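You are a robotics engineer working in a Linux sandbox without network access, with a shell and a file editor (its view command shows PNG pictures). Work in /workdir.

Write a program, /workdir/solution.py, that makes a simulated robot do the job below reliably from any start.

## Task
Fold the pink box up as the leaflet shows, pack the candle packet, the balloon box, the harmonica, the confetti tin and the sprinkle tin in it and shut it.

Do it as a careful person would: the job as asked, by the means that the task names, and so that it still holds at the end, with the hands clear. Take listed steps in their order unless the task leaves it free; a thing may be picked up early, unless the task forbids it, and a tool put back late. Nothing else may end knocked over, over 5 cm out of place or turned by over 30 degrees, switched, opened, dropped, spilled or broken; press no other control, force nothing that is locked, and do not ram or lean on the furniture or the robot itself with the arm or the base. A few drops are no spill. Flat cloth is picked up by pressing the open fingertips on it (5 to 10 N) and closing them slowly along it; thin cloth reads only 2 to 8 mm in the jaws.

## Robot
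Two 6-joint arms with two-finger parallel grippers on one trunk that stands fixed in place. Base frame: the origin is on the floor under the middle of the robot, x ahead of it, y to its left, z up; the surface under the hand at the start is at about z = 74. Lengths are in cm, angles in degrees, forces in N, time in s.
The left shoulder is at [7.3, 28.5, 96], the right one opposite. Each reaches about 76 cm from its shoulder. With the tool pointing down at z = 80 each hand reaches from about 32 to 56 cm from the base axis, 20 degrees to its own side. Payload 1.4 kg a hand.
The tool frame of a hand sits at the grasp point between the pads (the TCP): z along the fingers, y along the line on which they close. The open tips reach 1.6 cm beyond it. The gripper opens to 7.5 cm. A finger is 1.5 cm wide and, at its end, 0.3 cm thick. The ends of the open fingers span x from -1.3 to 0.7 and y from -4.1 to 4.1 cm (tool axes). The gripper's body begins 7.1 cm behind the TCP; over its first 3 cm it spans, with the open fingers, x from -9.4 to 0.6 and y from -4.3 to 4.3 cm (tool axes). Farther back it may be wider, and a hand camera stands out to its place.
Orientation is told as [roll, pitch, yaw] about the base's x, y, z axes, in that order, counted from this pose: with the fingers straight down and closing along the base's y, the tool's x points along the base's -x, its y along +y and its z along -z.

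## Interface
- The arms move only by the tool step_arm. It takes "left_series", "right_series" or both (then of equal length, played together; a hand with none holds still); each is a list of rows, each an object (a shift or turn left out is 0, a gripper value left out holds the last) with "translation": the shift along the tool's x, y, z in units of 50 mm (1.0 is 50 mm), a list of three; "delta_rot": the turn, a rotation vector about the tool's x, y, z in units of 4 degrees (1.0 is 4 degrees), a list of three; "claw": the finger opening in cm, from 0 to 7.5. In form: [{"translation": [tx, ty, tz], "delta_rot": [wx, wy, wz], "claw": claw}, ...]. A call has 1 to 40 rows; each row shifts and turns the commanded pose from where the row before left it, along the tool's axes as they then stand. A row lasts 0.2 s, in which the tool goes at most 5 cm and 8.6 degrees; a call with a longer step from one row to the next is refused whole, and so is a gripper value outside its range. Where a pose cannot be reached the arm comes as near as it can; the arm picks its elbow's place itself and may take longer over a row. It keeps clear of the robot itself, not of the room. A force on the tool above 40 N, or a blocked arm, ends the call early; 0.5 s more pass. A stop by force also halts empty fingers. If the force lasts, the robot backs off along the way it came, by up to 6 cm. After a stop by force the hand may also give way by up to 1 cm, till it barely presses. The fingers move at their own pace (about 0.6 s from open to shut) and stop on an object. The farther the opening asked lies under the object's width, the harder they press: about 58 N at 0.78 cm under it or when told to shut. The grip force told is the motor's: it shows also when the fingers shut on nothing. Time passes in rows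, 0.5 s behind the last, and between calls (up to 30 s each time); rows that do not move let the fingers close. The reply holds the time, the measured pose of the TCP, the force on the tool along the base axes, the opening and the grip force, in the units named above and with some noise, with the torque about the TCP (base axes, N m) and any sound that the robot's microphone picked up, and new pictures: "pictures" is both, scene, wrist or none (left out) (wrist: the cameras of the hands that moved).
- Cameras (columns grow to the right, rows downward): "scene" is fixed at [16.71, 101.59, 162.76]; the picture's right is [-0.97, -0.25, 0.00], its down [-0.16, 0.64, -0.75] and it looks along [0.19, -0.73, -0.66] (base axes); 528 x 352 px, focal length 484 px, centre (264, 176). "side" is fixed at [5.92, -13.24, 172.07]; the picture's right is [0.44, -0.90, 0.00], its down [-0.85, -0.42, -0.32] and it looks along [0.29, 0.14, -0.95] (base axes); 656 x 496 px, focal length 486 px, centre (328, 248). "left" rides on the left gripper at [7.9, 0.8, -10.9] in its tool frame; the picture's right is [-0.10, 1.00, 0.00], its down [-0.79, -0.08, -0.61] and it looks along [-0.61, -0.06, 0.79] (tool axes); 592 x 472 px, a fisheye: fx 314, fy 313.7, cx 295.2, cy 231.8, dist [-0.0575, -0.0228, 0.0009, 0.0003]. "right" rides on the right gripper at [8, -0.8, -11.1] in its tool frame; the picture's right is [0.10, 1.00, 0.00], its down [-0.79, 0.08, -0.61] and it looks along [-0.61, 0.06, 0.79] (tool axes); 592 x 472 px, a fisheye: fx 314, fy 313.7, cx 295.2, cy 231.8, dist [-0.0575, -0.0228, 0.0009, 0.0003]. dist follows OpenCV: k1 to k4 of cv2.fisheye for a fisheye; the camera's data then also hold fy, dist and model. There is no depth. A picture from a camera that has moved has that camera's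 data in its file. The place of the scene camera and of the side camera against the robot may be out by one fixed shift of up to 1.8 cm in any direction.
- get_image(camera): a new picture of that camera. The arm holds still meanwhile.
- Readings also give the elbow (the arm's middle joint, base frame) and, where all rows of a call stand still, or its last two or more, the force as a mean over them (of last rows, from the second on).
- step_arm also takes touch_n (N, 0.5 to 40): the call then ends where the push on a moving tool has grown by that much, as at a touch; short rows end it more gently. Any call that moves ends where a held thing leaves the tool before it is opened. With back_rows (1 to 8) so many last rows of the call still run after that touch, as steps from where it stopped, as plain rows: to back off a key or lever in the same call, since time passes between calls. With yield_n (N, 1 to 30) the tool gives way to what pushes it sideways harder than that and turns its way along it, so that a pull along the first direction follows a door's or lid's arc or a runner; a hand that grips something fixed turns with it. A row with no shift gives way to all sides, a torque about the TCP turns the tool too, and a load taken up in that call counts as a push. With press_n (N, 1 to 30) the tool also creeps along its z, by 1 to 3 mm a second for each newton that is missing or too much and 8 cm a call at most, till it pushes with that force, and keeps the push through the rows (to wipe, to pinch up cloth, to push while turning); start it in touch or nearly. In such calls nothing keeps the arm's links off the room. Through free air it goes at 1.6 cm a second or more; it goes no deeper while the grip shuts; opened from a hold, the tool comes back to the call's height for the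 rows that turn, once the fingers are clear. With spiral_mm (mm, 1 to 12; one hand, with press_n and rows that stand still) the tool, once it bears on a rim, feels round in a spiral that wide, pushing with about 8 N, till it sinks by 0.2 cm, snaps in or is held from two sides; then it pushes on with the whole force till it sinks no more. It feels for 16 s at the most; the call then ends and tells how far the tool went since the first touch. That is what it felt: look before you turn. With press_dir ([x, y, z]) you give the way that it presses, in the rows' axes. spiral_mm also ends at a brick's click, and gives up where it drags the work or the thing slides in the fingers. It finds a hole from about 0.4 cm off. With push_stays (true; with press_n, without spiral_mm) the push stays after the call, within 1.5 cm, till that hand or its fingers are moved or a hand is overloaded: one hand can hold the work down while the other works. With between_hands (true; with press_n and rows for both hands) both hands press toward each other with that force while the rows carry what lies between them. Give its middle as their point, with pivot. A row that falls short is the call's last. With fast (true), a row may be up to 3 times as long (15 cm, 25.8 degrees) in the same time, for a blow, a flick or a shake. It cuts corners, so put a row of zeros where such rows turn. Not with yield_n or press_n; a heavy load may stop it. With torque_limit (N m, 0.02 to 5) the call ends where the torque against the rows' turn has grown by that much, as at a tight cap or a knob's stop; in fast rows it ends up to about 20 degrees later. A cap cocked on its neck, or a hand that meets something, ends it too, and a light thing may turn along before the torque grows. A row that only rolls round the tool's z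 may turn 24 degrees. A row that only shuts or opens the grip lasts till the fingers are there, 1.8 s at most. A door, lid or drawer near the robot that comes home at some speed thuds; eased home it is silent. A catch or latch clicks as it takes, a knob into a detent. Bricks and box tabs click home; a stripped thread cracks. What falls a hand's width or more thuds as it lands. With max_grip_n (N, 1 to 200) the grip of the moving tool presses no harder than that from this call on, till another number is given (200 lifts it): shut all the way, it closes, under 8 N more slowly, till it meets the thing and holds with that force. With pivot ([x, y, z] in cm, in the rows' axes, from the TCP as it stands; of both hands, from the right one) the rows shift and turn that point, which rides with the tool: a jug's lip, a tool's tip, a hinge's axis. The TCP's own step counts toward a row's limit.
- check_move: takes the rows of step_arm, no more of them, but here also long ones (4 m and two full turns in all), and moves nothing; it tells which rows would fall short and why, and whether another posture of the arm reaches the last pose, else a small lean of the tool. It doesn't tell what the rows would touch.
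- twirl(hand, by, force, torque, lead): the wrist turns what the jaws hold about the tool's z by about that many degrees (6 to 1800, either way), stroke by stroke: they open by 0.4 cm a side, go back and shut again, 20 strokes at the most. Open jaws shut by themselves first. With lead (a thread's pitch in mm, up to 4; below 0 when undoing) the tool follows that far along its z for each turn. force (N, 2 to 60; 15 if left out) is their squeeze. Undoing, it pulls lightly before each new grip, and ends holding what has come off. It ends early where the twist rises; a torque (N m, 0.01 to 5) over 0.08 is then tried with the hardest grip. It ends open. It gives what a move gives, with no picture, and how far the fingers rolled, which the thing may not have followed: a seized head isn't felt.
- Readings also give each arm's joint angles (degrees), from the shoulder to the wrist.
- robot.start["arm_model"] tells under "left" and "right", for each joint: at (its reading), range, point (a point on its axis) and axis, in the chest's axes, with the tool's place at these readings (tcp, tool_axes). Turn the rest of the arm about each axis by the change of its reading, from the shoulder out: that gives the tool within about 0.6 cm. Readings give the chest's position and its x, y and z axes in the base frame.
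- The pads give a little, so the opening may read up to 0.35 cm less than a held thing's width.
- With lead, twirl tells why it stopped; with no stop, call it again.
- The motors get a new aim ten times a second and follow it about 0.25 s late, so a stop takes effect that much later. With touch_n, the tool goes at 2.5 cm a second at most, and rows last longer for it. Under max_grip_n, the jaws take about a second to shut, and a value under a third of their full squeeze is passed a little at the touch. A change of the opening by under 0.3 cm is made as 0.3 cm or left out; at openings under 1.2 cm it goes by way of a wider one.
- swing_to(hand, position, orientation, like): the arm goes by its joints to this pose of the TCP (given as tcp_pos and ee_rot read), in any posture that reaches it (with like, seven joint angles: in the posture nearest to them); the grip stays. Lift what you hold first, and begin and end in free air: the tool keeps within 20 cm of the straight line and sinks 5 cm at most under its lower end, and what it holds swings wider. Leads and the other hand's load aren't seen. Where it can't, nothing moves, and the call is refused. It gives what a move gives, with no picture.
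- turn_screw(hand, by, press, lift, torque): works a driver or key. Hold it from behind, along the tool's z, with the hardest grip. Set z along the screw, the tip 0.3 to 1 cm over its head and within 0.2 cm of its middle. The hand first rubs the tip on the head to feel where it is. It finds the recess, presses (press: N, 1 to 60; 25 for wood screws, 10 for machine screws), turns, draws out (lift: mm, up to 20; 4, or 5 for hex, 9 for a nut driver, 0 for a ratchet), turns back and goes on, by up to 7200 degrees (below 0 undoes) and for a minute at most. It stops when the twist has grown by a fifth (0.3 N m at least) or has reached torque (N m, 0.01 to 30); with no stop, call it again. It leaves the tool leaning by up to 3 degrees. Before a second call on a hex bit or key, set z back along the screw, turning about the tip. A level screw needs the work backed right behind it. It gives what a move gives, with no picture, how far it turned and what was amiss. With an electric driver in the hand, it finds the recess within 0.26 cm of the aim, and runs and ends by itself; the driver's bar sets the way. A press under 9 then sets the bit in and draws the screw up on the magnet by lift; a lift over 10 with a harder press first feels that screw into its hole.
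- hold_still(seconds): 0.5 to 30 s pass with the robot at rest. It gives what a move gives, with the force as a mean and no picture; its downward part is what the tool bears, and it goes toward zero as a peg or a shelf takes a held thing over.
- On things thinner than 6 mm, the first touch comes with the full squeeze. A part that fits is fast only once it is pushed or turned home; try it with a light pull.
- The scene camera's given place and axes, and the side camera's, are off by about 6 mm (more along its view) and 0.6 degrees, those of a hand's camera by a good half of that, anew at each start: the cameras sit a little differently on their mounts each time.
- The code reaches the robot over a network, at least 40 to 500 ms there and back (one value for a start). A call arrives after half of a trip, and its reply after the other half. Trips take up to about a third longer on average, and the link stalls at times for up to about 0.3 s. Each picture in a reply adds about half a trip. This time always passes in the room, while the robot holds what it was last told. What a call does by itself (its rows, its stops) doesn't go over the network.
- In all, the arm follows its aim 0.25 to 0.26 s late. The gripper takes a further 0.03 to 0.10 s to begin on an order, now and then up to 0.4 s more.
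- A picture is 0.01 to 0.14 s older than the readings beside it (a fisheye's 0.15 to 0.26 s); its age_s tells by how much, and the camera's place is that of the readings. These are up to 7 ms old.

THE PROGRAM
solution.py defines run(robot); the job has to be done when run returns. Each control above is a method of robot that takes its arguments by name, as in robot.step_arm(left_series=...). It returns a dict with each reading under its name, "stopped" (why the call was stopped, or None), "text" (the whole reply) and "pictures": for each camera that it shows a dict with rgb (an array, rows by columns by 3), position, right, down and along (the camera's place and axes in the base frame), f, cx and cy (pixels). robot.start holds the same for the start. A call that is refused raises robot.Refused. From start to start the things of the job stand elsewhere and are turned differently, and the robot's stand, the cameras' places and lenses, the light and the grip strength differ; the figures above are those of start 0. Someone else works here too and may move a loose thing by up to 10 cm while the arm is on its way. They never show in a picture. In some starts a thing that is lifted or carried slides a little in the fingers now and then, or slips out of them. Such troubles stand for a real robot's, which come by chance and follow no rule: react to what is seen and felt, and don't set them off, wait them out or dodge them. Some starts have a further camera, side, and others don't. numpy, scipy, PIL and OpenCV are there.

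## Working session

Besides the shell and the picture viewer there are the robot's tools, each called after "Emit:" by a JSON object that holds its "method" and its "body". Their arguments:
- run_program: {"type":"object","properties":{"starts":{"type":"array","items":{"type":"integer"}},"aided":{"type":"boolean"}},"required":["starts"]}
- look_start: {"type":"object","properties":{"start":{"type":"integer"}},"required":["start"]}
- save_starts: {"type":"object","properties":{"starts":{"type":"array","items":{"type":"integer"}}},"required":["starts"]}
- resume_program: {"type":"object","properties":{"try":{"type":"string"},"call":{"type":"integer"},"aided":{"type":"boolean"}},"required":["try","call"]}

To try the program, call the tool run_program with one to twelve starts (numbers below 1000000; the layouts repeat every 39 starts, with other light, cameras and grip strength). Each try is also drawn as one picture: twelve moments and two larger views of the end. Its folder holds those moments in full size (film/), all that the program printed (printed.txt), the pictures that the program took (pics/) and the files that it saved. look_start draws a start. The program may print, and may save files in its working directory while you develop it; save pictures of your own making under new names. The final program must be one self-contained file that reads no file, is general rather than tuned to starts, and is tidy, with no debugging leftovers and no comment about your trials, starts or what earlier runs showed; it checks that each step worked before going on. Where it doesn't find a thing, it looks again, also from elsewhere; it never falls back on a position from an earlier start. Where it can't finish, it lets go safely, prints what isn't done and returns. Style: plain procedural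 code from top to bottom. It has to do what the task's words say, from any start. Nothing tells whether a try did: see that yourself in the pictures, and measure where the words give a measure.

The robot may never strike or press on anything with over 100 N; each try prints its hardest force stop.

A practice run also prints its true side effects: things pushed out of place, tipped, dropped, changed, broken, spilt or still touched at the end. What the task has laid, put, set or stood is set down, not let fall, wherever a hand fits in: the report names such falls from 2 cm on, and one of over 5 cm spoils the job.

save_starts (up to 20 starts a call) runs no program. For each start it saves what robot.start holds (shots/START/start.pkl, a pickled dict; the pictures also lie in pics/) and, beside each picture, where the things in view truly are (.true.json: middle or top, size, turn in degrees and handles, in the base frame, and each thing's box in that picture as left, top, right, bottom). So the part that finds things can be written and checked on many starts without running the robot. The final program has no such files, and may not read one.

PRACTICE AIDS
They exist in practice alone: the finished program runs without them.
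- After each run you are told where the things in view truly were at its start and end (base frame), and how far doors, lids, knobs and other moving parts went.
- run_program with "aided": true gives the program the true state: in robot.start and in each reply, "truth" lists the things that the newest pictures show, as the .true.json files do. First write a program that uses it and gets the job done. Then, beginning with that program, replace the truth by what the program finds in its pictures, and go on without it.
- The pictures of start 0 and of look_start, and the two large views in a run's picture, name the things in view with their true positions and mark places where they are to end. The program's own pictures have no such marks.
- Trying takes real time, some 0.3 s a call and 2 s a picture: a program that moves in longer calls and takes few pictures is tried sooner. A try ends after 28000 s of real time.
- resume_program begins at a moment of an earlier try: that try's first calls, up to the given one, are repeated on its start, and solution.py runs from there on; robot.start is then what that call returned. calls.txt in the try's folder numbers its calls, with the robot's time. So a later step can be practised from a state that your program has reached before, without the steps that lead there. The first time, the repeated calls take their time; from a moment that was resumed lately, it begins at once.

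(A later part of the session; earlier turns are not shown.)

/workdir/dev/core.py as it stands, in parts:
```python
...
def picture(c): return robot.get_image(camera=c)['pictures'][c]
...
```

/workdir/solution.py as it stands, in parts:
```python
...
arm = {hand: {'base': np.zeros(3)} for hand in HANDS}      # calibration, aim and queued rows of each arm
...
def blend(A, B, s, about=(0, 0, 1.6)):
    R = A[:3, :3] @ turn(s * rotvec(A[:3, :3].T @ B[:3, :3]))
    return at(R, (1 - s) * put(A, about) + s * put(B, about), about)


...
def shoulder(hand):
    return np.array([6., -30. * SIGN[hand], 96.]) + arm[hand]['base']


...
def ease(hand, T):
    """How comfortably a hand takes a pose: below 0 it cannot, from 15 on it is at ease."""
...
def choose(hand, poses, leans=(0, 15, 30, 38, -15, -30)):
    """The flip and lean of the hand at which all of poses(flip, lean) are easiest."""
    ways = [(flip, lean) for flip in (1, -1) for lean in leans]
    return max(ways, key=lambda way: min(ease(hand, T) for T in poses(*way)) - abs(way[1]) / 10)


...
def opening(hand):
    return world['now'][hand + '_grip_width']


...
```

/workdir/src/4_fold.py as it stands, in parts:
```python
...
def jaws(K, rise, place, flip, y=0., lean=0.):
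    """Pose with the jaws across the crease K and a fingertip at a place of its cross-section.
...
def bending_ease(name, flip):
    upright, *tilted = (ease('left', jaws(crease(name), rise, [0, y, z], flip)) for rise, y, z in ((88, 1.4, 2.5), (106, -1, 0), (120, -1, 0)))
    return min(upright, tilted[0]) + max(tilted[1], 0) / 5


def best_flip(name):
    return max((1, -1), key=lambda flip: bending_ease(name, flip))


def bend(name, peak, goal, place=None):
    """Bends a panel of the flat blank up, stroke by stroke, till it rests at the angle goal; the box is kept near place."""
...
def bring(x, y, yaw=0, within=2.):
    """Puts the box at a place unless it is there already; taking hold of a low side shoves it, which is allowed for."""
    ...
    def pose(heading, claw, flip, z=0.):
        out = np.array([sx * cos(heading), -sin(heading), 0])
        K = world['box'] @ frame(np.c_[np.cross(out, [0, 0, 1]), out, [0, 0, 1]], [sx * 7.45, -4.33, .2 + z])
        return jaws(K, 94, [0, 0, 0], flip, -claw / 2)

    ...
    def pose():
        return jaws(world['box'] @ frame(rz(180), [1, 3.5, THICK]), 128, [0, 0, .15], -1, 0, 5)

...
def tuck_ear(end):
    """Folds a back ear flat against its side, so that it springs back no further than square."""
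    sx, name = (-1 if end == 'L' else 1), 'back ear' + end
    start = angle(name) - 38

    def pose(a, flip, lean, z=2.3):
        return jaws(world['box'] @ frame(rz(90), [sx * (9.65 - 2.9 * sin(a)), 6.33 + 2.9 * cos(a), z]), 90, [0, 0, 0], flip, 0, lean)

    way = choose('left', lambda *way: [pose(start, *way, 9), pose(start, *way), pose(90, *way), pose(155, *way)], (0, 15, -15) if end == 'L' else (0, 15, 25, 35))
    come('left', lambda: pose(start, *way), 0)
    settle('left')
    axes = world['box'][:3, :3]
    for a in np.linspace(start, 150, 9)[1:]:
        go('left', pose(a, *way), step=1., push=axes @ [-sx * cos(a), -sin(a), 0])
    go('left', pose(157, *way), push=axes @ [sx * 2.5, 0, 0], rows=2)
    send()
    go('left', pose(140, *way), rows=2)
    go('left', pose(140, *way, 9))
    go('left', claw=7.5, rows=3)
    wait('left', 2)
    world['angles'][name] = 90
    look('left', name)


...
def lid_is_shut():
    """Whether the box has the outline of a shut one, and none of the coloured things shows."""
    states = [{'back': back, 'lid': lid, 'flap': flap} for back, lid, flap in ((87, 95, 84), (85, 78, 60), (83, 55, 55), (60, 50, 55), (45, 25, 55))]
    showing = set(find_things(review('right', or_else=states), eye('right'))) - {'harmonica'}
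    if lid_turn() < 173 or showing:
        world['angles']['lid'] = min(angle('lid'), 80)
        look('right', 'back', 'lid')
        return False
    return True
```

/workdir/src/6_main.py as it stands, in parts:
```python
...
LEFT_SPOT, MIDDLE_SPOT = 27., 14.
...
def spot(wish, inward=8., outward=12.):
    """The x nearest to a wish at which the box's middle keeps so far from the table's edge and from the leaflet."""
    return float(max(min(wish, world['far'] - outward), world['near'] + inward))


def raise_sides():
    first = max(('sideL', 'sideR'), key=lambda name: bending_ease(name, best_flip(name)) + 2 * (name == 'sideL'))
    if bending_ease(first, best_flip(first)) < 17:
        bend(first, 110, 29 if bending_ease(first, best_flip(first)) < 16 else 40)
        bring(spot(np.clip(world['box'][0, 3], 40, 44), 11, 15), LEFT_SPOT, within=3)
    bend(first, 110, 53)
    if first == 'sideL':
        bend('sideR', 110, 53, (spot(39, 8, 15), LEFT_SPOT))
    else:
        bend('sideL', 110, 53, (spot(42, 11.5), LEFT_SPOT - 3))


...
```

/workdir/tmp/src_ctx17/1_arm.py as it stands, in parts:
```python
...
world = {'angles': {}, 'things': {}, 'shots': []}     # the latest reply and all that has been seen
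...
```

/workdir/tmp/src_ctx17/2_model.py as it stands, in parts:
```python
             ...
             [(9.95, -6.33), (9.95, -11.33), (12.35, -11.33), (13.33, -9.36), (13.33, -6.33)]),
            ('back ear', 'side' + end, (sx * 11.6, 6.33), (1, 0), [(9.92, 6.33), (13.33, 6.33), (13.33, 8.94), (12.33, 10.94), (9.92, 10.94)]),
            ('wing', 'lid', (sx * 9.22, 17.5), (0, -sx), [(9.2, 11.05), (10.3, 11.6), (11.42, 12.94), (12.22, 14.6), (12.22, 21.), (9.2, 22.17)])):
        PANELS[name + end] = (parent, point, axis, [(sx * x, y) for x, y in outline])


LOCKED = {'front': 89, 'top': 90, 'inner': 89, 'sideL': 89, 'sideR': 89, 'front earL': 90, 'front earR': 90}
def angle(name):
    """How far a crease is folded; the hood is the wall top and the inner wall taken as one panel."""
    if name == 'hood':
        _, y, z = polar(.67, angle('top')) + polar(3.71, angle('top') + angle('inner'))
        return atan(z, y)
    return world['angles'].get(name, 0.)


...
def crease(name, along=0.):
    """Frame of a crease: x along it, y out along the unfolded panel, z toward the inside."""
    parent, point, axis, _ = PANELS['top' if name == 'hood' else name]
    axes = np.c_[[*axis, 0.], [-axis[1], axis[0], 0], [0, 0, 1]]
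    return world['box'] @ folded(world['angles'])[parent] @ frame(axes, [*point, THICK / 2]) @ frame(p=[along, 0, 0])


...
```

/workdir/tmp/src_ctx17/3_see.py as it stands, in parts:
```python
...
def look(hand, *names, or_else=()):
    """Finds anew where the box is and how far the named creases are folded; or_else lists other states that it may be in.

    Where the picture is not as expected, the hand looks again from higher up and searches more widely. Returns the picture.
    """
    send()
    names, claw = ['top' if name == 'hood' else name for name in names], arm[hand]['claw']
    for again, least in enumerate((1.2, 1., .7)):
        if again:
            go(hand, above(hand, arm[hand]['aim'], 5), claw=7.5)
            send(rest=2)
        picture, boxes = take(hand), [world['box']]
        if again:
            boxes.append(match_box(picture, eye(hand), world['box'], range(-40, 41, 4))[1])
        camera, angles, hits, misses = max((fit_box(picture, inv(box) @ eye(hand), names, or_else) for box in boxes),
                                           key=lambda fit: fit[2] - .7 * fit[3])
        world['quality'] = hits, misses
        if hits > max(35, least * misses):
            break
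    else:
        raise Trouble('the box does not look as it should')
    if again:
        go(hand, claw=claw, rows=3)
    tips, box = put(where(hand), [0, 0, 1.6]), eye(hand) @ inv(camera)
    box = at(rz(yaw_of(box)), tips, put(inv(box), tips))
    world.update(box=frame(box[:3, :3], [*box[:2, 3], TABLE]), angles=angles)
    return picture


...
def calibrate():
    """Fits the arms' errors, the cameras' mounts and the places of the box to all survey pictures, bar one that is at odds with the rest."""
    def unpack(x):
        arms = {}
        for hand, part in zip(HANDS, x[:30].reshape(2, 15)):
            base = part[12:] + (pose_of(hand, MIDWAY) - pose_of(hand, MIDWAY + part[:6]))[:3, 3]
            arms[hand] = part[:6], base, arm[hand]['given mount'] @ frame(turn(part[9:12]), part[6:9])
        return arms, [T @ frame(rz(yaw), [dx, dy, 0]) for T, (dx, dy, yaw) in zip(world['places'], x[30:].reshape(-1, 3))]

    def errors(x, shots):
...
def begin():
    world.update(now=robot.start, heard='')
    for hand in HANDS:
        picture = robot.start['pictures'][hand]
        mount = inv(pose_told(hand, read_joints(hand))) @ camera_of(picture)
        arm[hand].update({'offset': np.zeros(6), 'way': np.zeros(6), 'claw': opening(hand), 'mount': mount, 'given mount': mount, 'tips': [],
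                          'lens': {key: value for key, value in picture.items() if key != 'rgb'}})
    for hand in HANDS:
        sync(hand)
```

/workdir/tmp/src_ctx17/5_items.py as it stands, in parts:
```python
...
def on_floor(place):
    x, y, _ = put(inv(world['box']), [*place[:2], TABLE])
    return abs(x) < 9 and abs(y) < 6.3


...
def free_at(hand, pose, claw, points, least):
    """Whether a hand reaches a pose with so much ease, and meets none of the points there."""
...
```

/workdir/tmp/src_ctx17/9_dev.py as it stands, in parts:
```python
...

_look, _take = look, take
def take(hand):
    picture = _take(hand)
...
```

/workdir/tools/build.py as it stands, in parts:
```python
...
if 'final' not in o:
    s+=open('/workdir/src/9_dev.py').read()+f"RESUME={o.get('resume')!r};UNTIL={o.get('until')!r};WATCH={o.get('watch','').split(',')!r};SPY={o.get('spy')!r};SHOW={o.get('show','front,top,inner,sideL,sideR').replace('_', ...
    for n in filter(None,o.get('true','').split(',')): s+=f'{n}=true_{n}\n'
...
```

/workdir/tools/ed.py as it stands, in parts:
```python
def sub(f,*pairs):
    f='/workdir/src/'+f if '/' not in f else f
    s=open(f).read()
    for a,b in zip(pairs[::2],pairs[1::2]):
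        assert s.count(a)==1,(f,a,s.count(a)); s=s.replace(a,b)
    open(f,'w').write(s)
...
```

```bash
cd /workdir && python - <<'EOF'
import sys; sys.path.insert(0,'tools')
from ed import *
sub('6_main.py','''    if bending_ease(first, best_flip(first)) < 17:
        bend(first, 110, 29 if bending_ease(first, best_flip(first)) < 16 else 40)
        bring(spot(np.clip(world['box'][0, 3], 40, 44), 11, 15), LEFT_SPOT, within=3)
    bend(first, 110, 53)
''','''    for goal in (27, 53):
        if angle(first) > 25 and bending_ease(first, best_flip(first)) < 16:
            bring(spot(np.clip(world['box'][0, 3], 40, 44), 11, 15), LEFT_SPOT, within=3)
        bend(first, 110, goal)
''')
EOF
cat src/5_items.py
```

```text
# ---------------------------------------------------------------- the things to pack

# Length, width and height of each thing, and its place on the box's floor.
THINGS = {'candle packet': ((7., 4., 1.7), (3.6, -1.75)), 'balloon box': ((5., 4.5, 1.8), (-5.6, 1.9)),
          'harmonica': ((7., 2.5, 1.7), (-4.7, -2.55)), 'confetti tin': ((4.4, 4.4, 1.7), (4.7, 3.)),
          'sprinkle tin': ((4., 4., 1.8), (-.3, 3.5))}
SCANS = [('right', 46, -16, 22), ('right', 30, -24, 0), ('right', 50, 0, 32), ('left', 47, 22, 25), ('left', 30, 18, 0),
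         ('left', 50, 5, 35), ('right', 32, -4, 0), ('right', 56, -28, 35), ('right', 42, -34, 10)]
LOW, HIGH = 2.6, 4.95       # carrying heights over the other things and over the walls


def footprint(name):
    half = np.array(THINGS[name][0][:2]) / 2
    return half * AROUND / (1 if 'tin' in name else np.abs(AROUND).max(1, keepdims=True))


def distance_to(name, T, points):
    """How far points of the table lie outside a thing's footprint."""
    local = np.abs((points - T[:2, 3]) @ T[:2, :2])
    half = np.array(THINGS[name][0][:2]) / 2
    return np.linalg.norm(local, axis=-1) - half[0] if 'tin' in name else (local - half).max(-1)


def fit_thing(name, blob, viewer):
    """Lays a thing's silhouette round a blob of points at the height of its top; returns its pose and the misfit."""
    level, reach = TABLE + 1.75, (blob @ AROUND.T).max(0)
    floor = TABLE + THICK * on_floor(blob.mean(0))
    heights = [THINGS[name][0][2]] + [0.] * (name != 'harmonica')
    body = np.concatenate([at_height(footprint(name), z) for z in heights])

    def errors(x):
        rays = put(frame(rz(x[2]), [x[0], x[1], floor]), body) - viewer
        shadow = viewer[:2] + rays[:, :2] * (level - viewer[2]) / rays[:, 2:]
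        return np.r_[(shadow @ AROUND.T).max(0) + x[3] - reach, 2 * x[3]]

    side = cv2.minAreaRect(blob.astype(np.float32))[2]
    best = min((least_squares(errors, [*blob.mean(0), yaw, 0], loss='soft_l1', f_scale=.1, x_scale=[1, 1, 20, 1])
                for yaw in (side, side + 90)), key=lambda fit: fit.cost)
    yaw = 0 if 'tin' in name else (best.x[2] + 90) % 180 - 90
    return frame(rz(yaw), [*best.x[:2], floor]), np.sqrt(np.mean(best.fun ** 2)) + abs(best.x[3]) / 3


def find_things(picture, camera):
    """The things that show whole in a picture, each told by its colour and its size."""
    step, found = .125, {}
    red, blue, light = np.moveaxis(from_above(picture, camera, picture['hues'], TABLE + 1.75, step), -1, 0)
    hue, strong = atan(blue, red), np.hypot(red, blue) > .24
    white = (np.abs(red - .04) < .16) & (np.abs(blue + .04) < .15) & (light > .7)
    masks = {'candle packet': (blue - red > .44) & (blue > .015), 'balloon box': strong & (hue > -68) & (hue < -25),
             'confetti tin': strong & (hue < -118) & (blue < -.17), 'sprinkle tin': strong & (hue > -108) & (hue < -72),
             'harmonica': white}
    for name, mask in masks.items():
        mask = cv2.medianBlur((mask & (light > .12)).astype(np.uint8), 3)
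        joined = mask if name == 'harmonica' else cv2.dilate(mask, np.ones((5, 5), np.uint8))
        _, labels, stats, _ = cv2.connectedComponentsWithStats(joined)
        area, fits = np.prod(THINGS[name][0][:2]) / step ** 2, []
        for k in np.nonzero((stats[:, 4] > .5 * area) & (stats[:, 4] < 3 * area))[0]:
            blob = np.argwhere((labels == k) & ((mask > 0) | white)) * step + MAP_CORNER
            if mask[labels == k].sum() > .25 * area:
                fits.append(fit_thing(name, blob, camera[:3, 3]))
        fits = [(T, error) for T, error in fits if error < .4 and plausible(name, T, picture, camera, found)]
        if fits:
            found[name] = min(fits, key=lambda fit: fit[1])[0]
    return found


def plausible(name, T, picture, camera, found):
    """Whether a find is in clear and steep view, lies on the table or in the box, and is not the label of another thing."""
    x, y, z = camera[:3, 3] - T[:3, 3]
    top, around = (project(picture, camera, put(T, at_height(footprint(name) + more * AROUND, z))) for more, z in ((0, 1.7), (1.5, 0)))
    ground = sample(picture['teal'], around, 0) + (sample(picture['evidence'], around, 0) > 0)
    others = {**world['things'], **found} if name == 'harmonica' else {}
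    return (atan(z, np.hypot(x, y)) > 28 and ground.mean() > .25 and sample(picture['clear'], top, 0).mean() > .8
            and all(distance_to(thing, U, T[:2, 3]) > 0 for thing, U in others.items() if thing != name))


def on_floor(place):
    x, y, _ = put(inv(world['box']), [*place[:2], TABLE])
    return abs(x) < 9 and abs(y) < 6.3


def note_things(picture, hand):
    """Notes the things that a picture shows and returns their names."""
    found = find_things(picture, eye(hand))
    world['things'].update(found)
    return set(found)


def scan_table(wanted, least=1):
    """Pictures the table from one place after another till the wanted things are found; notes where the table is."""
    wanted, last = set(wanted), None
    for count, (hand, *view) in enumerate(SCANS, 1):
        if last and last != hand:
            aside(last)
        picture, last = overview(hand, *view), hand
        wanted -= note_things(picture, hand)
        world['table'] = np.maximum(world.get('table', 0), from_above(picture, eye(hand), picture['teal'], TABLE, 1.))
        if count >= least and not wanted:
            break
    aside(last)
    if wanted:
        raise Unfinished('finding the ' + ' and the '.join(wanted))


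def table_room():
    """For each square centimetre of the map, how far it is from the table's edge and from all that stands on the table."""
    free = (world['table'] > .5).astype(np.uint8)
    for points in [card_points()] + [put(T, at_height(footprint(name), 0)) for name, T in world['things'].items()]:
        hull = cv2.convexHull(np.round(points[:, :2] - MAP_CORNER).astype(np.int32)[:, ::-1])
        cv2.fillPoly(free, [hull], 1)
    free = cv2.morphologyEx(np.pad(free, 4), cv2.MORPH_CLOSE, np.ones((5, 5), np.uint8))
    return cv2.distanceTransform(free, cv2.DIST_L2, 5)[4:-4, 4:-4]


def table_edges():
    """Where the table begins, and where the leaflet stands on it, all along the stretch on which the box is folded."""
    top = cv2.morphologyEx((world['table'] > .5).astype(np.uint8), cv2.MORPH_OPEN, np.ones((3, 3), np.uint8))
    cv2.fillPoly(top, [cv2.convexHull(max(cv2.findContours(top, cv2.RETR_EXTERNAL, cv2.CHAIN_APPROX_NONE)[0], key=len))], 1)
    stretch = np.arange(8, 38) - int(MAP_CORNER[1])
    return (MAP_CORNER[0] + top[:, stretch].argmax(0).max() - .5,
            min(next(x for x in range(44, 90) if room_at(x, y) == 0) for y in range(0, 44, 2)) - .5)


def room_at(x, y):
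    return float(map_coordinates(world['room'], [[x - MAP_CORNER[0]], [y - MAP_CORNER[1]]], order=1)[0])


def holds(name, skews):
    """Ways to hold a thing, the plainest first: the tool's pose in the thing's frame and the width between the fingers."""
    length, width, _ = THINGS[name][0]
    axes = range(0, 360, 15) if 'tin' in name else (0, 180) if length > 6 else (0, 90, 180, 270)
    ways = [(axis, skew, lean, back) for axis in axes for skew in ((0,) if 'tin' in name else skews)
            for lean in (20, 28, 10, 0, 35, 42, 47, 50, 53, -15, -28, -33) for back in (0, .6 if 'tin' in name else 1.3 * (abs(skew) < 25))]
    for axis, skew, lean, back in sorted(ways, key=lambda way: abs(way[1]) + abs(way[2] - 20) + 25 * way[3]):
        height = .25 + corner(lean) + .25 * max(0, lean - 50)
        hold = at(tool(axis + skew, lean), [-back * cos(axis), -back * sin(axis), height], tip(1))
        yield hold, (length if axis % 180 else width) / cos(skew) + 1.5 * sin(abs(skew))


def obstacles(name):
    """Points of the raised card and of the other things."""
    card = card_points()
    return np.concatenate([card[card[:, 2] > TABLE + 1]] + [put(T, at_height(footprint(thing), z))
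                          for thing, T in world['things'].items() if thing != name for z in (.9, 1.8)])


def free_at(hand, pose, claw, points, least):
    """Whether a hand reaches a pose with so much ease, and meets none of the points there."""
    for T in (pose, shift(pose, [0, 0, HIGH])):
        if ease(hand, T) < least or trunk_room(hand, joints_of(hand, T)) < 1.3:
            return False
    x, y, z = put(inv(pose), points).T
    up, out = 1.6 - z, np.abs(y) - claw / 2
    fingers = np.max([-up, up - 8.7, -out, out - .3 - .42 * up, x - .7, -1.3 - up - x], 0)
    body = np.linalg.norm(balls(hand, joints_of(hand, pose))[7:-2, None] - points, axis=2) - RADII[7:-2, None]
    return min(fingers.min(), body.min()) > 0


def plan_move(name, T, targets, hand='right', skews=(0,), least=6, points=None):
    """A hold that serves where a thing lies and at one of the targets, given as places and headings of the hand; or None."""
    points = obstacles(name) if points is None else points
    for hold, width in holds(name, skews):
        start = T @ hold
        if free_at(hand, start, min(7.5, width + (.9 if on_floor(T[:3, 3]) else 2)), points, least):
            for place, heading in targets:
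                end = frame(rz(heading - yaw_of(hold @ frame(DOWN))), place) @ hold
                if free_at(hand, end, width + .3, points[:1] + 99 if on_floor(place) else points, least) and ease(hand, blend(start, end, .5)) > 0:
                    return hand, hold, width, end
    return None


def slot(name):
    """Where a thing belongs in the box, with the headings of the hand that leave the fingers room there."""
    place = put(world['box'], [*THINGS[name][1], THICK])
    return [(place, yaw_of(world['box']) + heading) for heading in ((75, 85, 65) if name == 'confetti tin' else (0,))]


def plan_staging(name):
    """A move that takes a thing to a free spot on the right, from where it can be packed."""
    spots = [np.array([x, y, TABLE]) for x in np.arange(26, 54, 2.) for y in np.arange(-38, -13, 2.) if room_at(x, y) > 5.5
             and all(np.hypot(x - T[0, 3], y - T[1, 3]) > 9 for thing, T in world['things'].items() if thing != name)]
    spots.sort(key=lambda place: abs(np.linalg.norm((place - shoulder('right'))[:2]) - 38) / 2 + np.linalg.norm(place - world['things'][name][:3, 3]) / 4)
    for hand, least in (('right', 6), ('left', 6), ('right', 0), ('left', 0)):
        targets = [(place, bearing(hand, place) + more) for more in (0, 25, -25) for place in spots[::2]]
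        plan = plan_move(name, world['things'][name], targets, hand, (0, 12, -12, 22, -22, 32, -32), least)
        if plan:
            return plan
    return None


def move_thing(name, planner):
    """Picks a thing up and sets it down as the planner says."""
    plan = planner()
    for attempt in range(4):
        if plan is None:
            raise Trouble(f'there is no way to take the {name}')
        hand, hold, width, end = plan
        start = world['things'][name] @ hold
        if attempt and gap(arm[hand]['aim'], shift(start, [0, 0, 5.5]))[0] < 2.5:
            break
        hover(hand, start, 7.5, 5.5)
        if name not in note_things(take(hand), hand):
            scan_table([name])
        plan = planner()
    else:
        raise Trouble(f'the {name} is not where it was seen')
    inside = on_floor(start[:3, 3])
    go(hand, shift(start, [0, 0, HIGH if inside else 2.2]), claw=min(7.5, width + (1 if inside else 2.4)))
    settle(hand)
    go(hand, start, step=.8)
    go(hand, claw=0)
    wait(hand, 5)
    send(max_grip_n=12)
    if not THINGS[name][0][1] - .6 < opening(hand) < width + .5:
        raise Trouble(f'the {name} is not between the fingers')
    world['carrying'] = hand
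    go(hand, shift(start, [0, 0, HIGH if inside else LOW]), step=1.5)
    if on_floor(end[:3, 3]) and not inside:
        x, y, _ = put(inv(world['box']), end[:3, 3])
        go(hand, shift(end, world['box'][:3, :3] @ [0, -12.5 - y, LOW]), step=2.5)
        go(hand, shift(end, world['box'][:3, :3] @ [0, -11 - y, HIGH]), step=1.5)
    go(hand, shift(end, [0, 0, HIGH if inside or on_floor(end[:3, 3]) else LOW]), step=2.5)
    settle(hand)
    go(hand, end, step=.7)
    send(rest=2)
    del world['carrying']
    world['things'][name] = end @ inv(hold)
    go(hand, claw=opening(hand) + (.8 if on_floor(end[:3, 3]) else 2))
    wait(hand, 2)
    go(hand, shift(end, [0, 0, 2.2]), step=.8)
    go(hand, shift(end, [0, 0, 6.5]))
    go(hand, claw=7.5)
    wait(hand, 2)
    send(max_grip_n=200)
    note_things(take(hand), hand)
    if hand == 'left':
        aside(hand)


def clear_way():
    """Moves the things that lie where the box is to be folded."""
    def in_way():
        names = [name for name, T in world['things'].items() if T[1, 3] > -10.5]
        return sorted(names, key=lambda name: -np.linalg.norm(world['things'][name][:3, 3] - shoulder('right')))

    def action():
        name = next((name for name in in_way() if plan_staging(name)), in_way()[0])
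        move_thing(name, lambda: plan_staging(name))

    insist('clearing the table', lambda: not in_way(), action, tries=9)
    aside('right')


def pack(name):
    def planner():
        return plan_move(name, world['things'][name], slot(name), least=3) or plan_staging(name)

    insist(f'packing the {name}', lambda: np.linalg.norm(world['things'][name][:3, 3] - slot(name)[0][0]) < 1.5,
           lambda: move_thing(name, planner), tries=5)
```

```bash
cd /workdir && python - <<'EOF'
import sys; sys.path.insert(0,'tools')
from ed import *
sub('3_see.py',"        world['quality'] = hits, misses\n","")
sub('9_dev.py',"_look, _take = look, take\n","""_fit_box = fit_box
def fit_box(*a):
    r = _fit_box(*a); world['quality'] = r[2], r[3]; return r


_look, _take = look, take
""")
EOF
python tools/build.py final && python tools/flake.py | grep -v "unused local" ; awk 'length>140{print FILENAME": "FNR": "length}' src/[1-6]*.py; wc solution.py
```

```text
unused globals ['run']
long [558, 559, 911, 1038, 1168, 1570, 1724, 1899, 1914]
src/2_model.py: 28: 143
src/2_model.py: 29: 147
src/3_see.py: 262: 141
src/3_see.py: 389: 141
src/4_fold.py: 127: 143
src/4_fold.py: 529: 162
src/4_fold.py: 683: 149
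src/5_items.py: 169: 147
src/5_items.py: 184: 154
 2120 12055 90681 solution.py
```

```bash
cd /workdir && python - <<'EOF'
import sys; sys.path.insert(0,'tools')
from ed import *
sub('2_model.py',"""            ('back ear', 'side' + end, (sx * 11.6, 6.33), (1, 0), [(9.92, 6.33), (13.33, 6.33), (13.33, 8.94), (12.33, 10.94), (9.92, 10.94)]),
            ('wing', 'lid', (sx * 9.22, 17.5), (0, -sx), [(9.2, 11.05), (10.3, 11.6), (11.42, 12.94), (12.22, 14.6), (12.22, 21.), (9.2, 22.17)])):
""","""            ('back ear', 'side' + end, (sx * 11.6, 6.33), (1, 0),
             [(9.92, 6.33), (13.33, 6.33), (13.33, 8.94), (12.33, 10.94), (9.92, 10.94)]),
            ('wing', 'lid', (sx * 9.22, 17.5), (0, -sx),
             [(9.2, 11.05), (10.3, 11.6), (11.42, 12.94), (12.22, 14.6), (12.22, 21.), (9.2, 22.17)])):
""")
sub('3_see.py','''"""Fits the arms' errors, the cameras' mounts and the places of the box to all survey pictures, bar one that is at odds with the rest."""''',
'''"""Fits the arms' errors, the cameras' mounts and the box's places to all survey pictures, bar one at odds with the rest."""''',
"""        arm[hand].update({'offset': np.zeros(6), 'way': np.zeros(6), 'claw': opening(hand), 'mount': mount, 'given mount': mount, 'tips': [],
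                          'lens': {key: value for key, value in picture.items() if key != 'rgb'}})
""","""        arm[hand].update({'offset': np.zeros(6), 'way': np.zeros(6), 'claw': opening(hand), 'mount': mount, 'given mount': mount,
                          'tips': [], 'lens': {key: value for key, value in picture.items() if key != 'rgb'}})
""")
sub('4_fold.py',"""    upright, *tilted = (ease('left', jaws(crease(name), rise, [0, y, z], flip)) for rise, y, z in ((88, 1.4, 2.5), (106, -1, 0), (120, -1, 0)))
""","""    upright, *tilted = (ease('left', jaws(crease(name), rise, [0, y, z], flip))
                        for rise, y, z in ((88, 1.4, 2.5), (106, -1, 0), (120, -1, 0)))
""",
"""    way = choose('left', lambda *way: [pose(start, *way, 9), pose(start, *way), pose(90, *way), pose(155, *way)], (0, 15, -15) if end == 'L' else (0, 15, 25, 35))
""","""    leans = (0, 15, -15) if end == 'L' else (0, 15, 25, 35)
    way = choose('left', lambda *way: [pose(start, *way, 9), pose(start, *way), pose(90, *way), pose(155, *way)], leans)
""",
"""    states = [{'back': back, 'lid': lid, 'flap': flap} for back, lid, flap in ((87, 95, 84), (85, 78, 60), (83, 55, 55), (60, 50, 55), (45, 25, 55))]
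""","""    states = [{'back': back, 'lid': lid, 'flap': flap}
              for back, lid, flap in ((87, 95, 84), (85, 78, 60), (83, 55, 55), (60, 50, 55), (45, 25, 55))]
""")
sub('5_items.py',"""                if free_at(hand, end, width + .3, points[:1] + 99 if on_floor(place) else points, least) and ease(hand, blend(start, end, .5)) > 0:
                    return hand, hold, width, end
""","""                near = points[:0] if on_floor(place) else points
                if free_at(hand, end, width + .3, near, least) and ease(hand, blend(start, end, .5)) > 0:
                    return hand, hold, width, end
""",
"    return min(fingers.min(), body.min()) > 0\n","    return (fingers > 0).all() and (body > 0).all()\n",
"""    spots.sort(key=lambda place: abs(np.linalg.norm((place - shoulder('right'))[:2]) - 38) / 2 + np.linalg.norm(place - world['things'][name][:3, 3]) / 4)
""","""    spots.sort(key=lambda place: abs(np.linalg.norm((place - shoulder('right'))[:2]) - 38) / 2
               + np.linalg.norm(place - world['things'][name][:3, 3]) / 4)
""")
EOF
python tools/build.py final && python tools/flake.py | grep -v "unused local"; python tools/build.py; tail -3 solution.py | cut -c1-200
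```

```text
unused globals ['run']
long []
def print(*a, **k):
    (_print if 'file' in k or a[0] == 'end' or a[0] == 'FAILED in' else lambda *a: log('{', str(a[0])[:90], '}'))(*a, **k)
RESUME=None;UNTIL=None;WATCH=[''];SPY=None;SHOW=['front', 'top', 'inner', 'sideL', 'sideR']
```

Emit:
{"method": "run_program", "body": {"starts": [64,65,67,68,73,74,75,76,77,183,70,72], "aided": true}}

```text
start 64: the program ran to its end; ended at 1433 s after 588 calls; force stops 2, the hardest at 40 N; side effects: none; picture: runs/131_start64/film.png
truly, at the start (base frame, cm): pink box middle [43.1, 27.7, 74.1], turned -11.0 degrees; candle packet middle [59.8, -12.8, 74.8], turned 16.0 degrees; pink box inside top [43.1, 27.9, 74.3], turned -11.0 degrees; balloon box middle [45.3, 6.4, 74.9], turned 32.0 degrees; harmonica middle [43.2, -2.9, 74.8], turned 80.0 degrees; confetti tin middle [53.5, 7.6, 74.8], turned -132.0 degrees; sprinkle tin middle [31.1, 1.8, 74.9], turned 81.0 degrees; pink box front wall middle [41.5, 19.2, 74.1], turned to -0.0 degrees (shut 90.0, open 0.0); pink box left front ear middle [30.1, 21.2, 74.1], turned to 0.0 degrees (shut 90.0, open 0.0); pink box wall top middle [41.1, 17.0, 74.1], turned to -0.0 degrees (shut 90.0, open 0.0); pink box left side middle [31.7, 29.8, 74.1], turned to 0.0 degrees (shut 90.0, open 0.0); pink box inner wall middle [40.7, 14.8, 74.1], turned to 0.0 degrees (shut 90.0, open 0.0); pink box left back ear middle [33.3, 38.2, 74.1], turned to 0.0 degrees (shut 90.0, open 0.0); pink box back wall middle [44.7, 36.2, 74.1], turned to -0.0 degrees (shut 90.0, open 0.0); pink box right front ear middle [52.9, 17.0, 74.1], turned to 0.0 degrees (shut 90.0, open 0.0); pink box right side middle [54.5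, 25.6, 74.1], turned to 0.0 degrees (shut 90.0, open 0.0)
truly, at the end (base frame, cm): pink box middle [40.8, 2.3, 74.1], turned 10.0 degrees; candle packet middle [44.6, 1.2, 75.1], turned 100.0 degrees; pink box inside top [40.7, 2.4, 74.3], turned 10.0 degrees; balloon box middle [34.6, 3.2, 75.2], turned 100.0 degrees; harmonica middle [36.9, -1.1, 75.1], turned 9.0 degrees; confetti tin middle [44.6, 6.3, 75.1], turned -37.0 degrees; sprinkle tin middle [40.2, 5.8, 75.2], turned 53.0 degrees; pink box back wall middle [39.6, 8.9, 76.1], turned to 86.9 degrees (shut 90.0, open 0.0); pink box left back ear middle [32.4, 7.3, 76.1], turned to 89.3 degrees (shut 90.0, open 0.0); pink box right back ear middle [47.0, 9.8, 76.1], turned to 89.3 degrees (shut 90.0, open 0.0); pink box left front ear middle [34.7, -5.2, 76.1], turned to 89.5 degrees (shut 90.0, open 0.0); pink box wall top middle [41.8, -4.0, 78.0], turned to 90.9 degrees (shut 90.0, open 0.0); pink box lid middle [40.6, 3.0, 77.8], turned to 95.3 degrees (shut 90.0, open 0.0); pink box front wall middle [41.9, -4.3, 76.1], turned to 89.2 degrees (shut 90.0, open 0.0); pink box inner wall middle [41.8, -3.6, 76.1], turned to 88.0 degrees (shut 90.0, open 0.0); pink box lid flap middle [41.7, -3.2, 76.1], turned to 84.1 degrees (shut 90.0, open 0.0)
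truly, parts that move: pink box front wall turns from 90 (shut) to 0 (open) degrees: -0 at the start, -0.4 to 90.9 on the way, 89.2 at the end; pink box left front ear turns from 90 (shut) to 0 (open) degrees: 0 at the start, 0 to 117.2 on the way, 89.5 at the end; pink box wall top turns from 90 (shut) to 0 (open) degrees: -0 at the start, -0 to 97.4 on the way, 90.9 at the end; pink box left side turns from 90 (shut) to 0 (open) degrees: 0 at the start, 0 to 92 on the way, 89.6 at the end; pink box inner wall turns from 90 (shut) to 0 (open) degrees: 0 at the start, -4.3 to 108.5 on the way, 88 at the end; pink box left back ear turns from 90 (shut) to 0 (open) degrees: 0 at the start, 0 to 172 on the way, 89.3 at the end; pink box back wall turns from 90 (shut) to 0 (open) degrees: -0 at the start, -0.1 to 90.7 on the way, 86.9 at the end; pink box right front ear turns from 90 (shut) to 0 (open) degrees: 0 at the start, 0 to 111.5 on the way, 89.5 at the end
end 588 {'sL': 91, 'sR': 89, 'feL': 90, 'feR': 90, 'top': 90, 'fr': 89, 'in': 89, 'flap': 84, 'wR': 91, 'wL': 86, 'beR': 94, 'beL': 92, 'back': 85, 'lid': 93}

start 65: the program ran to its end; ended at 1436 s after 588 calls; force stops 2, the hardest at 40 N; side effects: none; picture: runs/131_start65/film.png
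truly, at the start (base frame, cm): pink box middle [50.6, 25.1, 74.1], turned 16.0 degrees; candle packet middle [64.2, 5.2, 74.8], turned -88.0 degrees; pink box inside top [50.6, 25.2, 74.3], turned 16.0 degrees; balloon box middle [52.4, -1.2, 74.9], turned 40.0 degrees; harmonica middle [40.7, -11.2, 74.8], turned -137.0 degrees; confetti tin middle [58.4, -17.7, 74.8], turned 132.0 degrees; sprinkle tin middle [40.1, 5.0, 74.9], turned 110.0 degrees; pink box left side middle [39.5, 21.8, 74.1], turned to 0.0 degrees (shut 90.0, open 0.0); pink box left front ear middle [42.0, 13.4, 74.1], turned to 0.0 degrees (shut 90.0, open 0.0); pink box left back ear middle [37.1, 30.0, 74.1], turned to 0.0 degrees (shut 90.0, open 0.0); pink box front wall middle [53.1, 16.8, 74.1], turned to -0.0 degrees (shut 90.0, open 0.0); pink box wall top middle [53.7, 14.6, 74.1], turned to -0.0 degrees (shut 90.0, open 0.0); pink box inner wall middle [54.4, 12.4, 74.1], turned to 0.0 degrees (shut 90.0, open 0.0); pink box back wall middle [48.2, 33.3, 74.1], turned to -0.0 degrees (shut 90.0, open 0.0); pink box left lid wing middle [35.6, 38.3, 74.1], turned to 0.0 degrees (shut 90.0, open 0.0); pink box lid middle [45.9, 41.1, 74.1], turned to -0.0 degrees (shut 90.0, open 0.0)
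truly, at the end (base frame, cm): pink box middle [40.5, 2.6, 74.1], turned 10.0 degrees; candle packet middle [44.7, 1.5, 75.1], turned -81.0 degrees; pink box inside top [40.4, 2.8, 74.3], turned 10.0 degrees; balloon box middle [34.8, 3.5, 75.2], turned -80.0 degrees; harmonica middle [36.7, -0.8, 75.1], turned -170.0 degrees; confetti tin middle [44.6, 6.7, 75.1], turned -147.0 degrees; sprinkle tin middle [39.9, 5.9, 75.2], turned 143.0 degrees; pink box back wall middle [39.3, 9.2, 76.1], turned to 87.0 degrees (shut 90.0, open 0.0); pink box left back ear middle [32.1, 7.6, 76.1], turned to 89.3 degrees (shut 90.0, open 0.0); pink box left front ear middle [34.4, -4.9, 76.1], turned to 89.5 degrees (shut 90.0, open 0.0); pink box lid middle [40.4, 3.3, 77.7], turned to 96.1 degrees (shut 90.0, open 0.0); pink box wall top middle [41.6, -3.7, 78.1], turned to 90.7 degrees (shut 90.0, open 0.0); pink box front wall middle [41.6, -4.0, 76.1], turned to 89.2 degrees (shut 90.0, open 0.0); pink box inner wall middle [41.5, -3.3, 76.1], turned to 88.2 degrees (shut 90.0, open 0.0); pink box left lid wing middle [31.3, 1.5, 76.3], turned to 88.1 degrees (shut 90.0, open 0.0); pink box lid flap middle [41.4, -2.9, 75.9], turned to 83.2 degrees (shut 90.0, open 0.0)
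truly, parts that move: pink box left side turns from 90 (shut) to 0 (open) degrees: 0 at the start, 0 to 89.7 on the way, 89.7 at the end; pink box left front ear turns from 90 (shut) to 0 (open) degrees: 0 at the start, 0 to 116.9 on the way, 89.5 at the end; pink box left back ear turns from 90 (shut) to 0 (open) degrees: 0 at the start, 0 to 172 on the way, 89.3 at the end; pink box front wall turns from 90 (shut) to 0 (open) degrees: -0 at the start, -0.1 to 91.3 on the way, 89.2 at the end; pink box wall top turns from 90 (shut) to 0 (open) degrees: -0 at the start, -0 to 95.6 on the way, 90.7 at the end; pink box inner wall turns from 90 (shut) to 0 (open) degrees: 0 at the start, -2.9 to 108.8 on the way, 88.2 at the end; pink box back wall turns from 90 (shut) to 0 (open) degrees: -0 at the start, -0.1 to 90.7 on the way, 87 at the end; pink box left lid wing turns from 90 (shut) to 0 (open) degrees: 0 at the start, 0 to 91.2 on the way, 88.1 at the end
end 588 {'sL': 91, 'sR': 90, 'feL': 90, 'feR': 90, 'top': 90, 'fr': 89, 'in': 89, 'flap': 84, 'wR': 91, 'wL': 90, 'beR': 93, 'beL': 92, 'back': 85, 'lid': 92}

start 67: the program ran to its end; ended at 1596 s after 582 calls; force stops 1, the hardest at 40 N; side effects: none; picture: runs/131_start67/film.png
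truly, at the start (base frame, cm): pink box middle [36.2, 16.2, 74.1], turned -14.0 degrees; candle packet middle [39.9, -16.9, 74.8], turned 138.0 degrees; pink box inside top [36.2, 16.3, 74.3], turned -14.0 degrees; balloon box middle [46.9, -7.3, 74.9], turned -10.0 degrees; harmonica middle [24.4, -20.4, 74.8], turned 151.0 degrees; confetti tin middle [22.6, -3.0, 74.8], turned 135.0 degrees; sprinkle tin middle [30.4, -5.3, 74.9], turned 6.0 degrees; pink box left front ear middle [22.9, 10.4, 74.1], turned to 0.0 degrees (shut 90.0, open 0.0); pink box wall top middle [33.6, 5.6, 74.1], turned to -0.0 degrees (shut 90.0, open 0.0); pink box inner wall middle [33.1, 3.4, 74.1], turned to 0.0 degrees (shut 90.0, open 0.0); pink box front wall middle [34.2, 7.8, 74.1], turned to -0.0 degrees (shut 90.0, open 0.0); pink box left side middle [24.9, 18.9, 74.1], turned to 0.0 degrees (shut 90.0, open 0.0); pink box right front ear middle [45.4, 5.0, 74.1], turned to 0.0 degrees (shut 90.0, open 0.0); pink box left back ear middle [26.9, 27.2, 74.1], turned to 0.0 degrees (shut 90.0, open 0.0); pink box back wall middle [38.2, 24.6, 74.1], turned to -0.0 degrees (shut 90.0, open 0.0); pink box right side middle [47.5, 13.4, 74.1], turned to 0.0 degrees (shut 90.0, open 0.0)
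truly, at the end (base frame, cm): pink box middle [40.5, 2.2, 74.1], turned 11.0 degrees; candle packet middle [45.1, 1.1, 75.1], turned 102.0 degrees; pink box inside top [40.5, 2.3, 74.3], turned 11.0 degrees; balloon box middle [35.2, 2.9, 75.2], turned -77.0 degrees; harmonica middle [36.6, -1.3, 75.1], turned -169.0 degrees; confetti tin middle [44.4, 6.3, 75.1], turned 76.0 degrees; sprinkle tin middle [40.3, 5.5, 75.2], turned -18.0 degrees; pink box back wall middle [39.2, 8.8, 76.1], turned to 87.0 degrees (shut 90.0, open 0.0); pink box left back ear middle [32.0, 6.9, 76.1], turned to 89.4 degrees (shut 90.0, open 0.0); pink box right back ear middle [46.6, 9.8, 76.1], turned to 89.3 degrees (shut 90.0, open 0.0); pink box left front ear middle [34.7, -5.5, 76.1], turned to 89.5 degrees (shut 90.0, open 0.0); pink box wall top middle [41.8, -4.1, 78.1], turned to 90.5 degrees (shut 90.0, open 0.0); pink box front wall middle [41.8, -4.4, 76.1], turned to 89.2 degrees (shut 90.0, open 0.0); pink box lid middle [40.4, 2.9, 77.7], turned to 96.1 degrees (shut 90.0, open 0.0); pink box inner wall middle [41.7, -3.7, 76.1], turned to 88.4 degrees (shut 90.0, open 0.0); pink box lid flap middle [41.6, -3.2, 75.9], turned to 83.3 degrees (shut 90.0, open 0.0)
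truly, parts that move: pink box left front ear turns from 90 (shut) to 0 (open) degrees: 0 at the start, 0 to 120.4 on the way, 89.5 at the end; pink box wall top turns from 90 (shut) to 0 (open) degrees: -0 at the start, -0 to 97.9 on the way, 90.5 at the end; pink box inner wall turns from 90 (shut) to 0 (open) degrees: 0 at the start, -2.7 to 110 on the way, 88.4 at the end; pink box front wall turns from 90 (shut) to 0 (open) degrees: -0 at the start, -0.1 to 90.8 on the way, 89.2 at the end; pink box left side turns from 90 (shut) to 0 (open) degrees: 0 at the start, 0 to 89.9 on the way, 89.7 at the end; pink box right front ear turns from 90 (shut) to 0 (open) degrees: 0 at the start, 0 to 105.6 on the way, 89.5 at the end; pink box left back ear turns from 90 (shut) to 0 (open) degrees: 0 at the start, 0 to 172 on the way, 89.4 at the end; pink box back wall turns from 90 (shut) to 0 (open) degrees: -0 at the start, -0.3 to 90.7 on the way, 87 at the end
end 582 {'sL': 91, 'sR': 89, 'feL': 90, 'feR': 90, 'top': 90, 'fr': 89, 'in': 89, 'flap': 84, 'wR': 91, 'wL': 86, 'beR': 96, 'beL': 94, 'back': 85, 'lid': 92}

start 68: the program ran to its end; ended at 1253 s after 512 calls; force stops 0; side effects: none; picture: runs/131_start68/film.png
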